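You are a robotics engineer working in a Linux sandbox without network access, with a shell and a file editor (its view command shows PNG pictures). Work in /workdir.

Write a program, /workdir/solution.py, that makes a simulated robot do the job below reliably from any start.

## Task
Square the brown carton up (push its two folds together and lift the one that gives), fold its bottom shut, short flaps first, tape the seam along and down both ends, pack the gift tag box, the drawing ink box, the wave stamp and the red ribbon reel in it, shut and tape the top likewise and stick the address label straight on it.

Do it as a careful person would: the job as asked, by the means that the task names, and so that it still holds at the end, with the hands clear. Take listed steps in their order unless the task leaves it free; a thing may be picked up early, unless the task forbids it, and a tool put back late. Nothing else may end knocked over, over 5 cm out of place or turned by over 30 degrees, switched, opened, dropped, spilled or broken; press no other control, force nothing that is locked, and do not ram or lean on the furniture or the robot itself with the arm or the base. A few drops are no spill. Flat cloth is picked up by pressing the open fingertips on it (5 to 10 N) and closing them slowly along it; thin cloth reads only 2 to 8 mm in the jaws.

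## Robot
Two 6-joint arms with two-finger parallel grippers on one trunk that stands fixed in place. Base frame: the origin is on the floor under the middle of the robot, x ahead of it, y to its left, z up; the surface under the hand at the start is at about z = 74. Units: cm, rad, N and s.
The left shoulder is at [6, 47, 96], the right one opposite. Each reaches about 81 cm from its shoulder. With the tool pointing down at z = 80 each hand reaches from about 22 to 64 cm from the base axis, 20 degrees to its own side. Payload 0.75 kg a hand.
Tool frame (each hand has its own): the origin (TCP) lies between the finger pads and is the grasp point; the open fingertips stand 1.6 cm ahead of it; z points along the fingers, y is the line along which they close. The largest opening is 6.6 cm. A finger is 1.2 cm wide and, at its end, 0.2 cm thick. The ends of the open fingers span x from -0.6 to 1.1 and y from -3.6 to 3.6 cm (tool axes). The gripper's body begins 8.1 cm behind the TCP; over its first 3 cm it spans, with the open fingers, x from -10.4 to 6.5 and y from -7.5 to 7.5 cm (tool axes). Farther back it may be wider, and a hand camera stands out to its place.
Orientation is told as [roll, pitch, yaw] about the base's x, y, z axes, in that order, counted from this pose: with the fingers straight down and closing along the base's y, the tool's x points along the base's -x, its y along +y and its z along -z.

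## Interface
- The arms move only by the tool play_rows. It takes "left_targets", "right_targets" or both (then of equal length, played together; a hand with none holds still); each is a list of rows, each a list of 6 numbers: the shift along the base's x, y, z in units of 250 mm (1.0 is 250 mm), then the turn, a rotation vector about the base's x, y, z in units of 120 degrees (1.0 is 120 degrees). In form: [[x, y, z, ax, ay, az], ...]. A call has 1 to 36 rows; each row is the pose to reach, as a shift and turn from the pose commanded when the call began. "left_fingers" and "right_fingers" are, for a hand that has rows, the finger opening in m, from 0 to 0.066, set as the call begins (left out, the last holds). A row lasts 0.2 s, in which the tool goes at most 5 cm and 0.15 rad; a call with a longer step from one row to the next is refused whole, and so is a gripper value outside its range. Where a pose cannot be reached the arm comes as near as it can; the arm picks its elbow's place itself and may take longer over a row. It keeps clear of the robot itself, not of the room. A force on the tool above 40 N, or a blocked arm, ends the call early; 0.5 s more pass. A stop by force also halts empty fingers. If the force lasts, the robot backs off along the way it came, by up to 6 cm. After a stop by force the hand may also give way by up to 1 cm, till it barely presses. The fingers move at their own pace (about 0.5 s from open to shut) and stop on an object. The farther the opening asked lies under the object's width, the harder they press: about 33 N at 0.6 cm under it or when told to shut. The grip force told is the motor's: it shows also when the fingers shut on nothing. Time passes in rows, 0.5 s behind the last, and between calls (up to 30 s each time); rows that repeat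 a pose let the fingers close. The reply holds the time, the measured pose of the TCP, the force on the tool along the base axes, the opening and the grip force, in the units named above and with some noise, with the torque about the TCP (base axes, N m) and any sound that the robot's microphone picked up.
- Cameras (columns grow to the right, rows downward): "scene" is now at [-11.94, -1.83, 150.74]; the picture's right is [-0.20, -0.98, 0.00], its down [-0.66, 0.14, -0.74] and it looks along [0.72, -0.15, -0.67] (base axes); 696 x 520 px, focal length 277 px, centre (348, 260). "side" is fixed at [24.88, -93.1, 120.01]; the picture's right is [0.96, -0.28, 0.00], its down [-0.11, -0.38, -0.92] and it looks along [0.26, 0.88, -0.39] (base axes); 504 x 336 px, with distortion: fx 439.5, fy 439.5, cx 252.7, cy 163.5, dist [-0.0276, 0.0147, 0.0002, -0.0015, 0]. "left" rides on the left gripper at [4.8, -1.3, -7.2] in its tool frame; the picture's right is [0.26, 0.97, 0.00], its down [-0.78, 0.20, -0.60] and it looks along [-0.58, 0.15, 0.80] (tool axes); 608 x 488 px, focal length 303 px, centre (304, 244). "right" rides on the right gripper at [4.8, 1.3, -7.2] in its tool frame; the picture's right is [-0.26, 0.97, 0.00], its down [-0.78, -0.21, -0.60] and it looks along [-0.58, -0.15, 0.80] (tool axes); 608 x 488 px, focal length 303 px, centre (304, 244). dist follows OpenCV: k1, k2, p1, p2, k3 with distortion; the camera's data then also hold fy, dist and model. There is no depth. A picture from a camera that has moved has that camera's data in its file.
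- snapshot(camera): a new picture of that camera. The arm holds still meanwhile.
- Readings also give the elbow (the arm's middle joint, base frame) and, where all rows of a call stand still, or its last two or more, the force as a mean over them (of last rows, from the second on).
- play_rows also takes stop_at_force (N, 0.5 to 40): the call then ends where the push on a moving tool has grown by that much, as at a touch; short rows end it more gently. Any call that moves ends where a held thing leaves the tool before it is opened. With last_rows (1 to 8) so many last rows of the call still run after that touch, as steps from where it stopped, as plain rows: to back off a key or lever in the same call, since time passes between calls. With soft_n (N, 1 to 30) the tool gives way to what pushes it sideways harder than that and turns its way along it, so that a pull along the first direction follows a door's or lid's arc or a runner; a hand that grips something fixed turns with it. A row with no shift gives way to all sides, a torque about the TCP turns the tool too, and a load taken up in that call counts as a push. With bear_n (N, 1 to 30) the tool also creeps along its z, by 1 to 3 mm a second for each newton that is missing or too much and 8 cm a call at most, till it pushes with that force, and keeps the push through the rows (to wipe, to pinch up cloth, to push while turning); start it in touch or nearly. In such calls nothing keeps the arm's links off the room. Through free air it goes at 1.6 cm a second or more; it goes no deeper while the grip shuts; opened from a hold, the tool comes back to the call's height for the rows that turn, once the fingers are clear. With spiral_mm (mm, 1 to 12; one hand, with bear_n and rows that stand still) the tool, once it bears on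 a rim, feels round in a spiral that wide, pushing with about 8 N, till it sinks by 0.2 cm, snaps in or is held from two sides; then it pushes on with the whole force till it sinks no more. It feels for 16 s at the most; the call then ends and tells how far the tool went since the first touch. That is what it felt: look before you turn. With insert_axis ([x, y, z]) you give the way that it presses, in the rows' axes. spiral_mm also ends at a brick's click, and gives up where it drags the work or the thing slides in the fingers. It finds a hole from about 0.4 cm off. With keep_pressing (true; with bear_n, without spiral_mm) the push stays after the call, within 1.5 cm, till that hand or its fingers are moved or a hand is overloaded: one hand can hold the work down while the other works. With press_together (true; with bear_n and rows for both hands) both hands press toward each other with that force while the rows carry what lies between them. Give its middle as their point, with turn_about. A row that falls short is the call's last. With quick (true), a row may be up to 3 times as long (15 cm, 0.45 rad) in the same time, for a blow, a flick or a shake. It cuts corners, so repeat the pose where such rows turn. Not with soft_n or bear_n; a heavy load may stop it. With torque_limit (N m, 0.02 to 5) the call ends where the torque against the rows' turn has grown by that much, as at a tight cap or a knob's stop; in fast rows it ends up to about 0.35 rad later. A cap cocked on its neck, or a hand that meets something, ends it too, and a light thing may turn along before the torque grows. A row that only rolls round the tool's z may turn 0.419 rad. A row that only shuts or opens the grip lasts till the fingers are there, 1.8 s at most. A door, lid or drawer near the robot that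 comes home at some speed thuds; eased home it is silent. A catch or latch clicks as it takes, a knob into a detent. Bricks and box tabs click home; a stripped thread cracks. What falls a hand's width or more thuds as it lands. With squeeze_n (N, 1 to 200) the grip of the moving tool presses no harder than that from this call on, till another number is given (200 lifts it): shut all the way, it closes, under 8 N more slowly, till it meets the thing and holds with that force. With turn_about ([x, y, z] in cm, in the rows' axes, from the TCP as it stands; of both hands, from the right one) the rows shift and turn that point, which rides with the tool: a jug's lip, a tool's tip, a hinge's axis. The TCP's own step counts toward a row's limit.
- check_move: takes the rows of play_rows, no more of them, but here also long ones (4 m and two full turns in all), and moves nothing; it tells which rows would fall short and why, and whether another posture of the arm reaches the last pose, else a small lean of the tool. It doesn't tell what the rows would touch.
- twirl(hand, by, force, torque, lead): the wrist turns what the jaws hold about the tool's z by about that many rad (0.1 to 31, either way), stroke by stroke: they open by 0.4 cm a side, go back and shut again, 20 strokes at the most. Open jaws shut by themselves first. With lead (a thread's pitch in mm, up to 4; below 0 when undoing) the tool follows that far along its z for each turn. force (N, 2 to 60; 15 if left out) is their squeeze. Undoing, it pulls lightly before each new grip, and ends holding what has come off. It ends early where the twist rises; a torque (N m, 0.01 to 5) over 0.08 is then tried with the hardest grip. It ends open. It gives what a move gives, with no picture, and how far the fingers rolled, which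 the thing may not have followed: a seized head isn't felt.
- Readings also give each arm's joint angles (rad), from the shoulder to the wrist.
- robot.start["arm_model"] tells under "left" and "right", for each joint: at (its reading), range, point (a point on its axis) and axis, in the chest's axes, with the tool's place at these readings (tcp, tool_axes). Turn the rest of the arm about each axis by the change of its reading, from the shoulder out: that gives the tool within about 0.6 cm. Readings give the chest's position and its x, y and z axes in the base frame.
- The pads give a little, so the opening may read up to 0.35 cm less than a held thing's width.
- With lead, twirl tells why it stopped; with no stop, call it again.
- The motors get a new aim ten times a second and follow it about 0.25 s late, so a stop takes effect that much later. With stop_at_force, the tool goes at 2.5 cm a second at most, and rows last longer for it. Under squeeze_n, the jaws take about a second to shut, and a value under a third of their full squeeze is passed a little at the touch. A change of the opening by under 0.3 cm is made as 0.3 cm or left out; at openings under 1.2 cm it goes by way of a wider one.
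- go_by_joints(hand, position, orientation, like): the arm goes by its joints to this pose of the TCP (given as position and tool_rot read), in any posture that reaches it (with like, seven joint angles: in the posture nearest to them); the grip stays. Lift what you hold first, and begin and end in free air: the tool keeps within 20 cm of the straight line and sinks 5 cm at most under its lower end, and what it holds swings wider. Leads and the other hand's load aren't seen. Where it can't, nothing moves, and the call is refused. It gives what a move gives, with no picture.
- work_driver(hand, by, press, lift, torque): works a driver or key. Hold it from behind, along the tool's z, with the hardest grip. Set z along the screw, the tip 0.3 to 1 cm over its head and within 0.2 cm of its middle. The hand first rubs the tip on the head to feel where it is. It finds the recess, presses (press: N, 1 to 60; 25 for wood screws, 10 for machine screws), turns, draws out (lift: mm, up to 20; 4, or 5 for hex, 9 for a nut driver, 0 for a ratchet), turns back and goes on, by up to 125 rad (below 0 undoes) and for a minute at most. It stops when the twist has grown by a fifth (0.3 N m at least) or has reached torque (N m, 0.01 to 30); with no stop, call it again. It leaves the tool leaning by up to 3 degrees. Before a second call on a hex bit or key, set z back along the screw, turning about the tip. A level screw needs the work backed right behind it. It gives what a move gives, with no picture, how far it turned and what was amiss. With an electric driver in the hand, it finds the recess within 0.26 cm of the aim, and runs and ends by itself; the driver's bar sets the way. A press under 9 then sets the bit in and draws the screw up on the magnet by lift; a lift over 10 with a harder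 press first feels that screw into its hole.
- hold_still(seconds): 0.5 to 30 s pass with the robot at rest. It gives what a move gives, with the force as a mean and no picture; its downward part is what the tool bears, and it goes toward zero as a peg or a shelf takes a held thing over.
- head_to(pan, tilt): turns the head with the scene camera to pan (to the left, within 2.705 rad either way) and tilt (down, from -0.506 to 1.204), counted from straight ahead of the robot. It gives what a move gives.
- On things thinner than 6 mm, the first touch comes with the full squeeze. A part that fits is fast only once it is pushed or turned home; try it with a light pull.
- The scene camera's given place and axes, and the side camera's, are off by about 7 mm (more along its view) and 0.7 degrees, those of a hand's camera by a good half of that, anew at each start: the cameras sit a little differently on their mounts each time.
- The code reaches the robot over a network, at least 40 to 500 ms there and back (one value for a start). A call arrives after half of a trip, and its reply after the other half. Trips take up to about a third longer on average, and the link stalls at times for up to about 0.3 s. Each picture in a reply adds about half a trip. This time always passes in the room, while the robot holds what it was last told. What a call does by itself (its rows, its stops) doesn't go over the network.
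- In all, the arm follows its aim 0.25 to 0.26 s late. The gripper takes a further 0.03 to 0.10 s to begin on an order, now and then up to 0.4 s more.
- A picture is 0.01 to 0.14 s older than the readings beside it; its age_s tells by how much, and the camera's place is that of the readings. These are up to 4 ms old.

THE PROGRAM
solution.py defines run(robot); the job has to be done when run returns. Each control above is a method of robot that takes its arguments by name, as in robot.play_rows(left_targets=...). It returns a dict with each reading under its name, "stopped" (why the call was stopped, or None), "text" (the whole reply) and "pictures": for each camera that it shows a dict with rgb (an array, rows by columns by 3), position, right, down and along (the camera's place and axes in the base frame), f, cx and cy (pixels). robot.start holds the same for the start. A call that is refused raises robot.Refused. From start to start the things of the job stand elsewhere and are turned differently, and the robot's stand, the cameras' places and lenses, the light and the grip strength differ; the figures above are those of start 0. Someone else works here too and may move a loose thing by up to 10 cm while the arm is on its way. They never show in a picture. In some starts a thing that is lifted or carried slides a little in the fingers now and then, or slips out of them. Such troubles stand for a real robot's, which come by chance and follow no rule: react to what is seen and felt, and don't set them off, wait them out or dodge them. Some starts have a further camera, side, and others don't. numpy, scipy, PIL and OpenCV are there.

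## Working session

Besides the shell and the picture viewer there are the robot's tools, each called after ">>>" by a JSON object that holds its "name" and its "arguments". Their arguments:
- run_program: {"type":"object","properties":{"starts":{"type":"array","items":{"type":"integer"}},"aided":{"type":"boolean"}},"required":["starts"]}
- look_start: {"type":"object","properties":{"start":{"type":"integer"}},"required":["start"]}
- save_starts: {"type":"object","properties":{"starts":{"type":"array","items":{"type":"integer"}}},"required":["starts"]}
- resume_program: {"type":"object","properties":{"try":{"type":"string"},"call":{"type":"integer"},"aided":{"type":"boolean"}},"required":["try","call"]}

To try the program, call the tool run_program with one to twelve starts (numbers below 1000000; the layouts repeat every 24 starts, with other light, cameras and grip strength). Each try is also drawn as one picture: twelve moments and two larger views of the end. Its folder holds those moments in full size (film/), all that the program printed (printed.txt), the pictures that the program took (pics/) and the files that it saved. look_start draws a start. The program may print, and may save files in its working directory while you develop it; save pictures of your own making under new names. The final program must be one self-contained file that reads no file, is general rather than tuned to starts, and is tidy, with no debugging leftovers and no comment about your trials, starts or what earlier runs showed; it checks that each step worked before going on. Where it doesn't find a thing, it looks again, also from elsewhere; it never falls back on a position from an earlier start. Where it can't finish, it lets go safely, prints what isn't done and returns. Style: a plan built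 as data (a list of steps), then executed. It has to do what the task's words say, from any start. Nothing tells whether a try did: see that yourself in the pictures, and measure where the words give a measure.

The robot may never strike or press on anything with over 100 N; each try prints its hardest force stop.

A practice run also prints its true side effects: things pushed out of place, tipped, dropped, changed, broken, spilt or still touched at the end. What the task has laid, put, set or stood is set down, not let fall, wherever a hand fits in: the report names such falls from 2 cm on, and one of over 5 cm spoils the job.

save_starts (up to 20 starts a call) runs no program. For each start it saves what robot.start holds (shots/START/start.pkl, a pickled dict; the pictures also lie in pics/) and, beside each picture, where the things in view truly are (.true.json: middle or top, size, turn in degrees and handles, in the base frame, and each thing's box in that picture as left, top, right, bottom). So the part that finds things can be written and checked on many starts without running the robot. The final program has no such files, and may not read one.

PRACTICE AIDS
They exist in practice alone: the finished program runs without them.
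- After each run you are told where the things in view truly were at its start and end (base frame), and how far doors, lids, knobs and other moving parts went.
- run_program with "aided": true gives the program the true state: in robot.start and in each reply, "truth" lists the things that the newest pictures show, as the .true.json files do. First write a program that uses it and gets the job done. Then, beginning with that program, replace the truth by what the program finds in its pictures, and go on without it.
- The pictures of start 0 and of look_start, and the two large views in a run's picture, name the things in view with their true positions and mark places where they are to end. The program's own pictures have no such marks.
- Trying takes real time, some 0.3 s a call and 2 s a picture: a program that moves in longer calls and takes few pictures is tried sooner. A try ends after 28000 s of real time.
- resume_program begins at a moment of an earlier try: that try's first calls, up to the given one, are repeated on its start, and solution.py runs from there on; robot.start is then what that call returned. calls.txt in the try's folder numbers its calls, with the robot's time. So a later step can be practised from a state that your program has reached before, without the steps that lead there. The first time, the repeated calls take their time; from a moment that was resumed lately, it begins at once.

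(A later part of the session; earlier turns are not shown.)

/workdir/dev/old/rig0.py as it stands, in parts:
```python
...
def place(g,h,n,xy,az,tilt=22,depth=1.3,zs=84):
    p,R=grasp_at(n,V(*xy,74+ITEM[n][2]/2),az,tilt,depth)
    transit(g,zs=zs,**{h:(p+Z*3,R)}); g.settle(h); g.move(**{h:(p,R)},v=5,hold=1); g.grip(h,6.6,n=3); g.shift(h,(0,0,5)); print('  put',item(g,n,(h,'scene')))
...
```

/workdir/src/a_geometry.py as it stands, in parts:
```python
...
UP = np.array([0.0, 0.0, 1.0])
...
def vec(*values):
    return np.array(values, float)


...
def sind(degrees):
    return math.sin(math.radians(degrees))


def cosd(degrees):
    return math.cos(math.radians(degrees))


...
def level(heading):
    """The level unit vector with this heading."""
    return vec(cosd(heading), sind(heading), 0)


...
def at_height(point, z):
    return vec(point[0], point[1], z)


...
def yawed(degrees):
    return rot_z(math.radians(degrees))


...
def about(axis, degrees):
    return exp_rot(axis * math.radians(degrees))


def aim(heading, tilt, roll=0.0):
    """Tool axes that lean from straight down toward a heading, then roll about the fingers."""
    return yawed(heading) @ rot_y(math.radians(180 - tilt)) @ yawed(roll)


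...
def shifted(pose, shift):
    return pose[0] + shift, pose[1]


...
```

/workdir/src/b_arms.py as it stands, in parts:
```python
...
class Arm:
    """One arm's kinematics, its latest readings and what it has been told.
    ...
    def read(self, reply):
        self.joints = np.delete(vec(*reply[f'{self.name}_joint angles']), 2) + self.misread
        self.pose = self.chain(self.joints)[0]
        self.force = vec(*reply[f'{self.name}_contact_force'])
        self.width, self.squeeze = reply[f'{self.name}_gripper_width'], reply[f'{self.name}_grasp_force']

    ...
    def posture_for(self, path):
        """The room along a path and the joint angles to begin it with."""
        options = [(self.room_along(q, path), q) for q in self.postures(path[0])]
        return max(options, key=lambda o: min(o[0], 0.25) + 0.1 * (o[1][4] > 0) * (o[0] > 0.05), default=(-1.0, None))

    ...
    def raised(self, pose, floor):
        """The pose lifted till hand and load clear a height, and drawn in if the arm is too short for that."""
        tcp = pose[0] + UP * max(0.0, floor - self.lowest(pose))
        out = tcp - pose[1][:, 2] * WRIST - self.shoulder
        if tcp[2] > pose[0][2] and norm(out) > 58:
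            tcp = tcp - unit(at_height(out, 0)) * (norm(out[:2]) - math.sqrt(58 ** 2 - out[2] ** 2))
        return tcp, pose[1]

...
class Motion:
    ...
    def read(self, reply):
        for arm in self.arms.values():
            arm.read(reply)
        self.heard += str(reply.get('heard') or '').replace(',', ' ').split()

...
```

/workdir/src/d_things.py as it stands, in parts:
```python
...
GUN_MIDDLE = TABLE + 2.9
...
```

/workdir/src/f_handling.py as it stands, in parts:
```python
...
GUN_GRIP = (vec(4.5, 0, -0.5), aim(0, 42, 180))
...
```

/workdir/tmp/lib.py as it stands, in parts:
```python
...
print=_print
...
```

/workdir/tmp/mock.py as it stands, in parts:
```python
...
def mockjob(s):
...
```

```bash
cd /workdir; cat tmp/t12.py; echo ------; cat tmp/mock.py; echo ------; cat tmp/t.py; echo -----; cat tmp/lib.py tmp/l.sh tmp/sub.py; nproc
```

```text
exec(open('/workdir/tmp/mock.py').read())
arm=Arm('right')
print('stand-up pinch')
for cx,cy,hd in ((43,-18,20),(40,-12,18),(45,-20,12),(42,-15,26)):
  o=[]
  for slant in (0,20,35,45,55,65):
    best=[]
    for roll in (90,-90):
      along,left=level(hd),level(hd+90); way=[]
      for turn,back in [(0,5)]+[(t,0) for t in range(0,91,15)]:
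        K=about(left,turn); low=12.1*sind(turn)+7.35*cosd(turn); mid=vec(cx,cy,74+low+2*(turn>0))+(vec(44,-14,0)-vec(cx,cy,0))*turn/90
        ax=aim(hd+slant,90,roll); way.append((mid+K@(-along*(10.5+back)+UP*7.2),K@ax))
      r,q=arm.posture_for(way); best.append(round(r,2))
    o.append((slant,*best))
  print((cx,cy,hd),str(o).replace('np.float64',''))
print('stamp')
for s in range(24):
    job,m=mockjob(s); place=job.places[STAMP]; job.gun=None; job.tube=None
    for g in GOODS:
        if g is not STAMP: job.places[g]=None
    o=[]
    for hand in HANDS:
        ok=[(abs(mis),tilt) for base in (0,180) for mis in range(-50,51,5) for tilt in (20,30,42,47) if merit(job,hand,STAMP,place,place[2]+base+mis,tilt)>0.3]
        o.append(min(ok) if ok else None)
    if not any(x and x[0]==0 for x in o): print(s,place[:3],o,'label',job.label[:3])
------
exec(open('/workdir/tmp/lib.py').read())
class Refused(Exception): pass
DENSE=np.vstack([cuboid(np.linspace(-10.4,3,6),(-2.5,0,2.5),(-10,-13.5)),cuboid((-3,3),(-3,3),np.linspace(-10,-30,8)),cuboid((-2.2,2.2),np.linspace(-8,8,7),(-9.5,))])
class Mock:
    """kinematics only"""
    Refused=Refused
    def __init__(m,s):
        m.start=pickle.load(open(f'/workdir/shots/{s}/start.pkl','rb')); m.r=dict(m.start); m.A={h:Arm(h) for h in HANDS}; m.t=0; m.calls=0; m.gbj=0; m.cmd={}
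        for h,a in m.A.items(): a.read(m.start); m.cmd[h]=a.pose
        m.width=lambda h,w: w; m.least=9
    def reply(m):
        m.calls+=1
        for h,a in m.A.items():
            m.r[h+'_position']=a.pose[0]; m.r[h+'_tool_rot']=Rotation.from_matrix(a.pose[1]@TOOL_DOWN).as_euler('xyz'); m.r[h+'_joint angles']=np.insert(a.joints,2,0)
        m.r['t']=m.t; return dict(m.r)
    def play_rows(m,**k):
        for h,a in m.A.items():
            if h+'_targets' in k:
                p,R=m.cmd[h]; last=(p,R)
                for row in k[h+'_targets']:
                    pose=(p+vec(*row[:3])*25,exp_rot(vec(*row[3:])*math.pi/1.5)@R); g=gap(last,pose); assert g[0]<=5 and g[1]<=.15,g; last=pose
                    q=a.nearest(pose,a.joints)
                    if q is None or min((q-LOW_STOPS+vec(0,0,.15,0,0,0)).min(),(HIGH_STOPS-q).min())<0: raise Trouble(f'MOCK limit {h} {pose[0]} {q}')
                    a.joints=q; w=norm(a.chain(q)[2]-a.shoulder); rm=np.minimum(q-LOW_STOPS,HIGH_STOPS-q); kk=rm.argmin()
                    if getattr(m,'blocks',None):
                        c=clearance(pose[0]+np.vstack([hand_points(m.r[h+'_gripper_width']),DENSE])@pose[1].T,m.blocks)
                        if c<m.clear: m.clear=c; m.cwhere=(h,np.round(pose[0]).tolist())
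                    if rm[kk]<m.least: m.least=rm[kk]; m.where=(h,int(kk)+1,np.round(pose[0]).tolist(),round(w,1))
                a.pose=m.cmd[h]=pose; n=len(k[h+'_targets'])
                if h+'_fingers' in k: m.r[h+'_gripper_width']=m.width(h,k[h+'_fingers']*100)
        m.t+=n*.2+.7; return m.reply()
    def go_by_joints(m,hand,position,orientation,like):
        a=m.A[hand]; a.pose=m.cmd[hand]=(vec(*position),Rotation.from_euler('xyz',orientation).as_matrix()@TOOL_DOWN); a.joints=a.nearest(a.pose,np.delete(like,2)); m.gbj+=1; m.t+=3; return m.reply()
    def head_to(m,**k): return m.reply()
    def hold_still(m,seconds): m.t+=seconds; return m.reply()
_c=Arm.commands
def _cmd(s,path,push):
    rows=_c(s,path,push); return [(shifted(p,s.trim),r[1]) for p,r in zip(path,rows)]
Arm.commands=_cmd
Job.look=lambda job,camera='scene': None
Job.settle=lambda *a,**k: None
def mockjob(s):
    global SPY
    m=Mock(s); job=Job(m); T=truth(s); SPY=m; m.fresh={}; m.job=job
    job.edge=front_edge(Picture(m.start['pictures']['scene'])); job.edge=min(job.edge,35)
    job.places={g:vec(*T[g.name]['centre'][:2],T[g.name]['yaw'],TABLE) for g in GOODS}
    t=T.get('address label',dict(centre=[62,9],yaw=-90)); job.label=vec(*t['centre'][:2],t['yaw']+90,LABEL_HEIGHT)
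    c,K,_,_=true_carton(T); job.tube=vec(*(c+K[:,0]*-7)[:2],heading_of(K[:,0])+90,2)
    t=T.get('blue tape gun'); job.gun=vec(*t['handles'][0][:2],t['yaw']) if t else vec(46,-54,10)
    return job,m
------
exec(open('/workdir/tmp/mock.py').read())
import traceback,warnings; warnings.simplefilter('ignore')
log=tc=tg=ti=arms=lambda *a,**k: None
def touch_table(job,p): job.move(p)
Motion.feel=lambda s,p: (s.move(p),dict.fromkeys(p,0.))[1]
Arm.force=property(lambda s:vec(0,0,20),lambda s,v:None)
Job.align=lambda *a: None
def wall_angle(job,*a):
    job.tube[3]=next(A); job.floor = max(LOW_FLOOR, TABLE + WIDTH * sind(min(job.tube[3], 90)) + 4); return job.tube[3]
def refine(pic,shape,guess,*a,**k): return Fit(np.array(guess,float),1,1,1)
def find_box(job,park=HANDS):
    if park: job.park(*park)
    if SP and job.box.middle[2]<80 and job.box.folds[0]==0: SP.pop(); job.box.folds[:2]=0 if SP else -27
    job.floor = job.box.middle[2] + LONG_HINGE + FLAP * max(map(cosd, job.box.folds)) + 2.5
    return job.box
def find_gun(p,g,r): return g
def find_label(p,g,r): return g if r==8 else None
def find_goods(p,goods,g,r): return g.copy()
def sight_gun(job,*t): job.gun_hold=(vec(4.7,0,0),aim(0,BETA,180)); return 3
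def band_offset(*a): return 0
class H(list):
    def __contains__(s,x): return True
Job.heard=property(lambda s:H(),lambda s,v:None)
for st,edge,hd,BETA in ((0,28,18,42),(21,35,18,52),(16,23,12,58),(22,28,24,36),(2,30,18,45),(16,28,18,45)):
    job,m=mockjob(st); job.edge=edge; job.tube=vec(max(42.5,edge+8.5)-1,-15.5,hd,2,TABLE); A=iter((2,25,90,90)); SP=[1,1,1]
    job.gun_home=job.gun; job.gun=vec(edge+12,-63,0)
    for g,(x,y) in zip(GOODS,shelf_spots(job)): job.places[g]=vec(x,y,heading_of(vec(x,y,0)-job.right.shoulder),TABLE)
    print(st,job.label)
    for p in PLAN[6:]:
        m.width=lambda h,w:max(w,p[2].size[1] if p[1] is pack else 2.1 if p[1] in (tape_seam,park_gun,return_gun,check_tape) and h=='right' else .3 if p[1] is bring_box else 0)
        m.least=9; t0=m.t; m.clear=9; L=job.label; m.blocks=[(L[:3]+level(L[2])*2.6,6,6,81.45),(L[:3],5.7,3.8,81.5)]
        try:
            p[1](job,*p[2:])
            if m.clear<1.5 and p[1] is not take_label: print('    FEEDER',p[0],round(m.clear,1),m.cwhere)
            if m.least<.12: print('    ',p[0],round(m.least,2),m.where)
        except Trouble as e: print(edge,hd,p[0],e,[f.name+':'+str(f.lineno) for f in traceback.extract_tb(e.__traceback__)][1:]); break
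    else: print('ok',m.t,m.gbj,m.calls)
-----
import glob,json,pickle,time,sys
for f in sorted(glob.glob('/workdir/src/*.py')): exec(compile(open(f).read(),f,'exec'))
np.set_printoptions(precision=2,suppress=True,linewidth=170)
def load(png):
    j=json.load(open(png[:-4]+'.json')); j['rgb']=cv2.imread(png)[...,::-1]; return j
def truth(s):
    T={}
    for f in glob.glob(f'/workdir/shots/{s}/pics/*.true.json'):
        t=json.load(open(f))
        for e in (t if isinstance(t,list) else t.get('things',t)): T[e['name']]=e
    return T
def draw(pic,parts,sc=3,pad=12,size=None,im=None,text=''):
    px=np.vstack([pic.project(p) for _,p in parts]); lo=np.floor(px.min(0)-pad).astype(int); hi=np.ceil(px.max(0)+pad).astype(int)
    if size:
        m=(lo+hi)//2; r=int((hi-lo).max()/2); lo=m-r; hi=m+r; sc=size/(2*r)
    src=(pic.rgb if im is None else np.dstack([im*255]*3))[...,::-1]
    M=np.float32([[sc,0,(-lo[0])*sc],[0,sc,(-lo[1])*sc]]); o=cv2.warpAffine(np.ascontiguousarray(src),M,(size,size) if size else tuple(((hi-lo)*sc).astype(int)),flags=cv2.INTER_CUBIC)
    o=(255*(o.clip(0,255)/255)**.75).astype(np.uint8)
    for n,rows in outline_samples(pic,parts).items():
        P=px[rows[:,0].astype(int)]*(1-rows[:,2:3])+px[rows[:,1].astype(int)]*rows[:,2:3]
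        for p in P: cv2.circle(o,tuple(((p-lo)*sc).round().astype(int).tolist()),0 if size and size<200 else 1,(255,0,255),-1)
    cv2.putText(o,text,(2,11),0,.38,(0,255,255),1)
    return o
def grid(ims,n,f='/workdir/tmp/m.png'):
    h=max(i.shape[0] for i in ims); w=max(i.shape[1] for i in ims)
    ims=[np.pad(i,((0,h-i.shape[0]),(0,w-i.shape[1]),(0,0))) for i in ims]; ims+=[ims[0]*0]*(-len(ims)%n)
    cv2.imwrite(f,np.vstack([np.hstack(ims[i:i+n]) for i in range(0,len(ims),n)]))
exec(open('/workdir/dev/harness.py').read())
def rundir(r,s=None):
    L=sorted(glob.glob('/workdir/runs/%s_start%s'%('*' if r=='l' else '%03d'%int(r),'*' if s is None else s)))
    return L[-1]
def shots(r,s=None,cam=None,step=None):
    d=rundir(r,s); S=pickle.load(open(d+'/shots.pkl','rb')); fs=sorted((f for f in glob.glob(d+'/pics/*.png') if not f.split('/')[-1].startswith('000')),key=lambda f:int(f.split('/')[-1].split('_')[0]))
    for e,f in zip(S,fs[-len(S):] if len(fs)>len(S) else fs): e['file']=f
    return [e for e in S if (cam is None or e['camera']==cam) and (step is None or step in e['step'])]
def replay(e):
    class Rb:
        def snapshot(s,camera):
            return dict(e.get('reply',{}),pictures={camera:dict(e['raw'],rgb=cv2.imread(e['file'])[...,::-1])})
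    job=object.__new__(Job); job.__dict__.update(thaw(e['job'])); job.left,job.right=job.arms['left'],job.arms['right']; job.robot=Rb()
    if 'scene' not in job.mounts:
        job.mounts=dict.fromkeys(('scene',*HANDS),np.zeros(6))
        for a in job.arms.values(): a.misread=np.zeros(6)
    return job,job.look(e['camera'])
print=_print
def tc(*a,**k): pass
def log(*a): print(*[np.round(x,1) if isinstance(x,(float,np.ndarray)) else x for x in a])
np.set_printoptions(precision=2)
#!/bin/bash
# l.sh [dir]  condensed log
d=${1:-$(ls -d /workdir/runs/* | tail -1)}
grep -v ' part \| fingers ' $d/log.txt | awk '/ stage /{s=$3" "$4" "$5" w"$7" h"$8; next} {if(s){print $0" <"s; s=""} else print}' | cut -c1-170
def sub(p,*pairs):
    p='/workdir/'+p; s=open(p).read()
    for a,b in zip(pairs[::2],pairs[1::2]):
        assert a in s,(p,a)
        s=s.replace(a,b)
    open(p,'w').write(s)
def cut(p,a,b,new):
    p='/workdir/'+p; s=open(p).read(); i=s.index(a); j=s.index(b,i+1) if b else len(s)
    open(p,'w').write(s[:i]+new+s[j:])
2
```

```bash
cd /workdir; grep -h ' box \[' runs/0[6-8]*/log.txt | awk '{print $(NF-2)}' | sort | uniq -c | tr '\n' ' '; echo; cat > tmp/t13.py <<'E'
exec(open('/workdir/tmp/mock.py').read())
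arm=Arm('right')
for cx,cy,hd in ((43,-18,20),(40,-12,18),(45,-20,12),(42,-15,26),(44,-8,18),(41,-22,18)):
  o=[]
  for slant in (35,40,45,50,55,60,65):
      way=[]
      for turn,back in [(0,5)]+[(t,0) for t in range(0,91,15)]:
        h=hd+(20-hd)*turn/90; along,left=level(hd),level(hd+90)
        K=yawed(h-hd)@about(left,turn); low=12.1*sind(turn)+7.35*cosd(turn); mid=vec(cx,cy,74+low+3*(turn>0))+(vec(44,-14.5,0)-vec(cx,cy,0))*turn/90
        ax=aim(hd+slant,90,90); way.append((mid+K@(-along*(10.7+back)+UP*7.27-left),K@ax))
      way.append(shifted(way[-1],-UP*3)); way.append(shifted(way[-1],UP*6))
      r,q=arm.posture_for([arm.raised(way[0],92)]+way); r2,q=arm.posture_for(way)
      o.append((slant,round(r,2),round(r2,2)))
  print((cx,cy,hd),str(o).replace('np.float64',''))
print('gun')
def gg(place,t): return at_height(place, GUN_MIDDLE) + yawed(place[2]) @ GUN_GRIP[0], yawed(place[2]) @ aim(0,t,180)
for s in range(24):
    job,m=mockjob(s); o=[]
    for t in (42,36,30,47):
        p=gg(job.gun,t); r,q=arm.posture_for([shifted(p,UP*8),p]); o.append((t,round(r,2),None if q is None else round(q[4],1)))
    print(s,job.gun,job.edge,str(o).replace('np.float64','').replace('(','').replace(')',''))
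E
python3 tmp/t13.py
```

```text
      2 0.3       7 0.4      14 0.5       2 0.6       4 0.8      35 0.9      17 1.0       1 box 
(43, -18, 20) [(35, 0.03, 0.03), (40, 0.1, 0.1), (45, 0.16, 0.16), (50, 0.21, 0.21), (55, 0.26, 0.26), (60, 0.3, 0.3), (65, 0.34, 0.34)]
(40, -12, 18) [(35, -1.0, -1.0), (40, -0.02, -0.02), (45, 0.16, 0.16), (50, 0.21, 0.21), (55, 0.26, 0.26), (60, 0.3, 0.3), (65, 0.34, 0.34)]
(45, -20, 12) [(35, 0.03, 0.03), (40, 0.1, 0.1), (45, 0.16, 0.16), (50, 0.21, 0.21), (55, 0.26, 0.26), (60, 0.3, 0.3), (65, 0.34, 0.34)]
(42, -15, 26) [(35, 0.03, 0.03), (40, 0.1, 0.1), (45, 0.16, 0.16), (50, 0.21, 0.21), (55, 0.26, 0.26), (60, 0.3, 0.3), (65, 0.34, 0.34)]
(44, -8, 18) [(35, -1.0, -1.0), (40, 0.02, 0.02), (45, 0.16, 0.16), (50, 0.21, 0.21), (55, 0.26, 0.26), (60, 0.3, 0.3), (65, 0.34, 0.34)]
(41, -22, 18) [(35, 0.03, 0.03), (40, 0.1, 0.1), (45, 0.14, 0.16), (50, 0.2, 0.21), (55, 0.25, 0.26), (60, 0.3, 0.3), (65, 0.34, 0.34)]
gun
0 [ 46. -54.  10.] 30.5 [42, 0.23, 0.3, 36, 0.14, 0.3, 30, 0.11, 0.4, 47, 0.34, 0.4]
1 [ 46. -54.  10.] 30.5 [42, 0.23, 0.3, 36, 0.14, 0.3, 30, 0.11, 0.4, 47, 0.34, 0.4]
2 [ 46. -54.  10.] 30.5 [42, 0.23, 0.3, 36, 0.14, 0.3, 30, 0.11, 0.4, 47, 0.34, 0.4]
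3 [ 46.5 -51.9  22. ] 31.5 [42, 0.32, 0.4, 36, 0.24, 0.4, 30, 0.2, 0.4, 47, 0.41, 0.5]
4 [ 46. -54.  10.] 30.5 [42, 0.23, 0.3, 36, 0.14, 0.3, 30, 0.11, 0.4, 47, 0.34, 0.4]
5 [ 47.2 -51.8   5. ] 34.5 [42, 0.15, 0.2, 36, 0.04, 0.2, 30, 0.03, 0.3, 47, 0.28, 0.3]
6 [ 46. -54.  10.] 29.25 [42, 0.23, 0.3, 36, 0.14, 0.3, 30, 0.11, 0.4, 47, 0.34, 0.4]
7 [ 46. -54.  10.] 28.75 [42, 0.23, 0.3, 36, 0.14, 0.3, 30, 0.11, 0.4, 47, 0.34, 0.4]
8 [ 46. -54.  10.] 30.0 [42, 0.23, 0.3, 36, 0.14, 0.3, 30, 0.11, 0.4, 47, 0.34, 0.4]
9 [ 42.2 -51.8   5. ] 29.0 [42, 0.24, 0.2, 36, 0.09, 0.2, 30, -1.0, 0.2, 47, 0.31, 0.4]
10 [ 46. -54.  10.] 30.25 [42, 0.23, 0.3, 36, 0.14, 0.3, 30, 0.11, 0.4, 47, 0.34, 0.4]
11 [ 46. -54.  10.] 30.25 [42, 0.23, 0.3, 36, 0.14, 0.3, 30, 0.11, 0.4, 47, 0.34, 0.4]
12 [ 46. -54.  10.] 30.25 [42, 0.23, 0.3, 36, 0.14, 0.3, 30, 0.11, 0.4, 47, 0.34, 0.4]
13 [ 42.2 -51.8   5. ] 30.0 [42, 0.24, 0.2, 36, 0.09, 0.2, 30, -1.0, 0.2, 47, 0.31, 0.4]
14 [ 46. -54.  10.] 35 [42, 0.23, 0.3, 36, 0.14, 0.3, 30, 0.11, 0.4, 47, 0.34, 0.4]
15 [ 46. -54.  10.] 30.0 [42, 0.23, 0.3, 36, 0.14, 0.3, 30, 0.11, 0.4, 47, 0.34, 0.4]
16 [ 46. -54.  10.] 27.75 [42, 0.23, 0.3, 36, 0.14, 0.3, 30, 0.11, 0.4, 47, 0.34, 0.4]
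17 [ 46. -54.  10.] 34.75 [42, 0.23, 0.3, 36, 0.14, 0.3, 30, 0.11, 0.4, 47, 0.34, 0.4]
18 [ 46. -54.  10.] 30.0 [42, 0.23, 0.3, 36, 0.14, 0.3, 30, 0.11, 0.4, 47, 0.34, 0.4]
19 [ 46. -54.  10.] 34.25 [42, 0.23, 0.3, 36, 0.14, 0.3, 30, 0.11, 0.4, 47, 0.34, 0.4]
20 [ 46. -54.  10.] 29.25 [42, 0.23, 0.3, 36, 0.14, 0.3, 30, 0.11, 0.4, 47, 0.34, 0.4]
21 [ 46. -54.  10.] 34.75 [42, 0.23, 0.3, 36, 0.14, 0.3, 30, 0.11, 0.4, 47, 0.34, 0.4]
22 [ 46. -54.  10.] 28.5 [42, 0.23, 0.3, 36, 0.14, 0.3, 30, 0.11, 0.4, 47, 0.34, 0.4]
23 [ 46. -54.  10.] 34.0 [42, 0.23, 0.3, 36, 0.14, 0.3, 30, 0.11, 0.4, 47, 0.34, 0.4]
```

```bash
cd /workdir; ls runs | tail -22 | tr '\n' ' '; for s in 0 8; do echo; cat runs/080_start$s/log.txt | cut -c1-200 | head -12; done; grep -h '^[0-9]* gun \[' runs/080*/log.txt | cut -c1-100 | head -30
```

```text
074_start16 075_start16 076_start16 077_start16 078_start16 079_start16 080_start0 080_start1 080_start10 080_start14 080_start19 080_start2 080_start3 080_start4 080_start5 080_start8 081_start0 081_start16 081_start19 081_start2 081_start5 081_start8 
10 fingers left [0.2 0.3 0.] 96 96 72
10 fingers right [0.6 -0.4 0.] 96 100 72
15 fingers left [-0.5 0. 0.4] 94 96
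15 fingers right [0. -0.3 0.] 100 96
15 offsets [0.2 0.3 0.] [0.6 -0.4 0.] mounts [0.4 -0.2 -0.5] [-0. -0.3 -0.]
15 #9 sight the cameras
15 distance [-1.1 0.3 1.3] 0.9
15 #11 find the things
23 TROUBLE in move the tape gun aside : the right arm cannot follow its path at [51. -53. 87.] ['park_gun:1301', 'take_gun:1268', 'travel:452']
29 TROUBLE in move the tape gun aside : the right arm cannot follow its path at [51. -53. 87.] ['park_gun:1301', 'take_gun:1268', 'travel:452']
35 TROUBLE in move the tape gun aside : the right arm cannot follow its path at [51. -53. 87.] ['park_gun:1301', 'take_gun:1268', 'travel:452']
41 TROUBLE in move the tape gun aside : the right arm cannot follow its path at [51. -53. 87.] ['park_gun:1301', 'take_gun:1268', 'travel:452']

9 fingers left [-1.1 -0.9 0.] 83 89 70
9 fingers right [-0. -1.2 0.] 94 86 81
13 fingers left [-0.6 0.5 0.6] 100 95
13 fingers right [-0.5 0.2 0.] 95 95
13 offsets [-1.1 -0.9 0.] [-0. -1.2 0.] mounts [0.6 0.1 -0.8] [0.5 0.2 -0.2]
13 #9 sight the cameras
13 distance [0.3 -0.1 -0.4] 0.9
13 #11 find the things
13 TROUBLE in move the tape gun aside : the right hand cannot reach [48. -53. 84.] ['park_gun:1301', 'take_gun:1268', 'travel:441']
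18 TROUBLE in move the tape gun aside : the right hand cannot reach [48. -53. 84.] ['park_gun:1301', 'take_gun:1268', 'travel:441']
21 TROUBLE in move the tape gun aside : the right hand cannot reach [48. -53. 84.] ['park_gun:1301', 'take_gun:1268', 'travel:441']
24 TROUBLE in move the tape gun aside : the right hand cannot reach [48. -53. 84.] ['park_gun:1301', 'take_gun:1268', 'travel:441']
22 gun [46.2 -59.7 11.] [47.2 -59.4 12.5] ([[46.5, -59.6, 76.9]], 11.0)
22 gun [45.7 -55.5 15.7] [44.7 -55.8 13.3] ([[44.4, -55.2, 76.9]], 16.0)
25 gun [48.1 -61.9 13.5] [46.9 -60.8 9.6] ([[45.9, -61.7, 76.9]], 14.0)
20 gun [39.4 -53.5 3.7] [39. -53.6 4.8] ([[39.1, -53.4, 76.9]], 5.0)
19 gun [47.6 -51.5 21.] [47.1 -51.8 20.3] ([[46.5, -51.9, 76.9]], 22.0)
20 gun [44.1 -51.8 17.1] [44.1 -52.2 19.2] ([[42.8, -52.3, 76.9]], 17.0)
```

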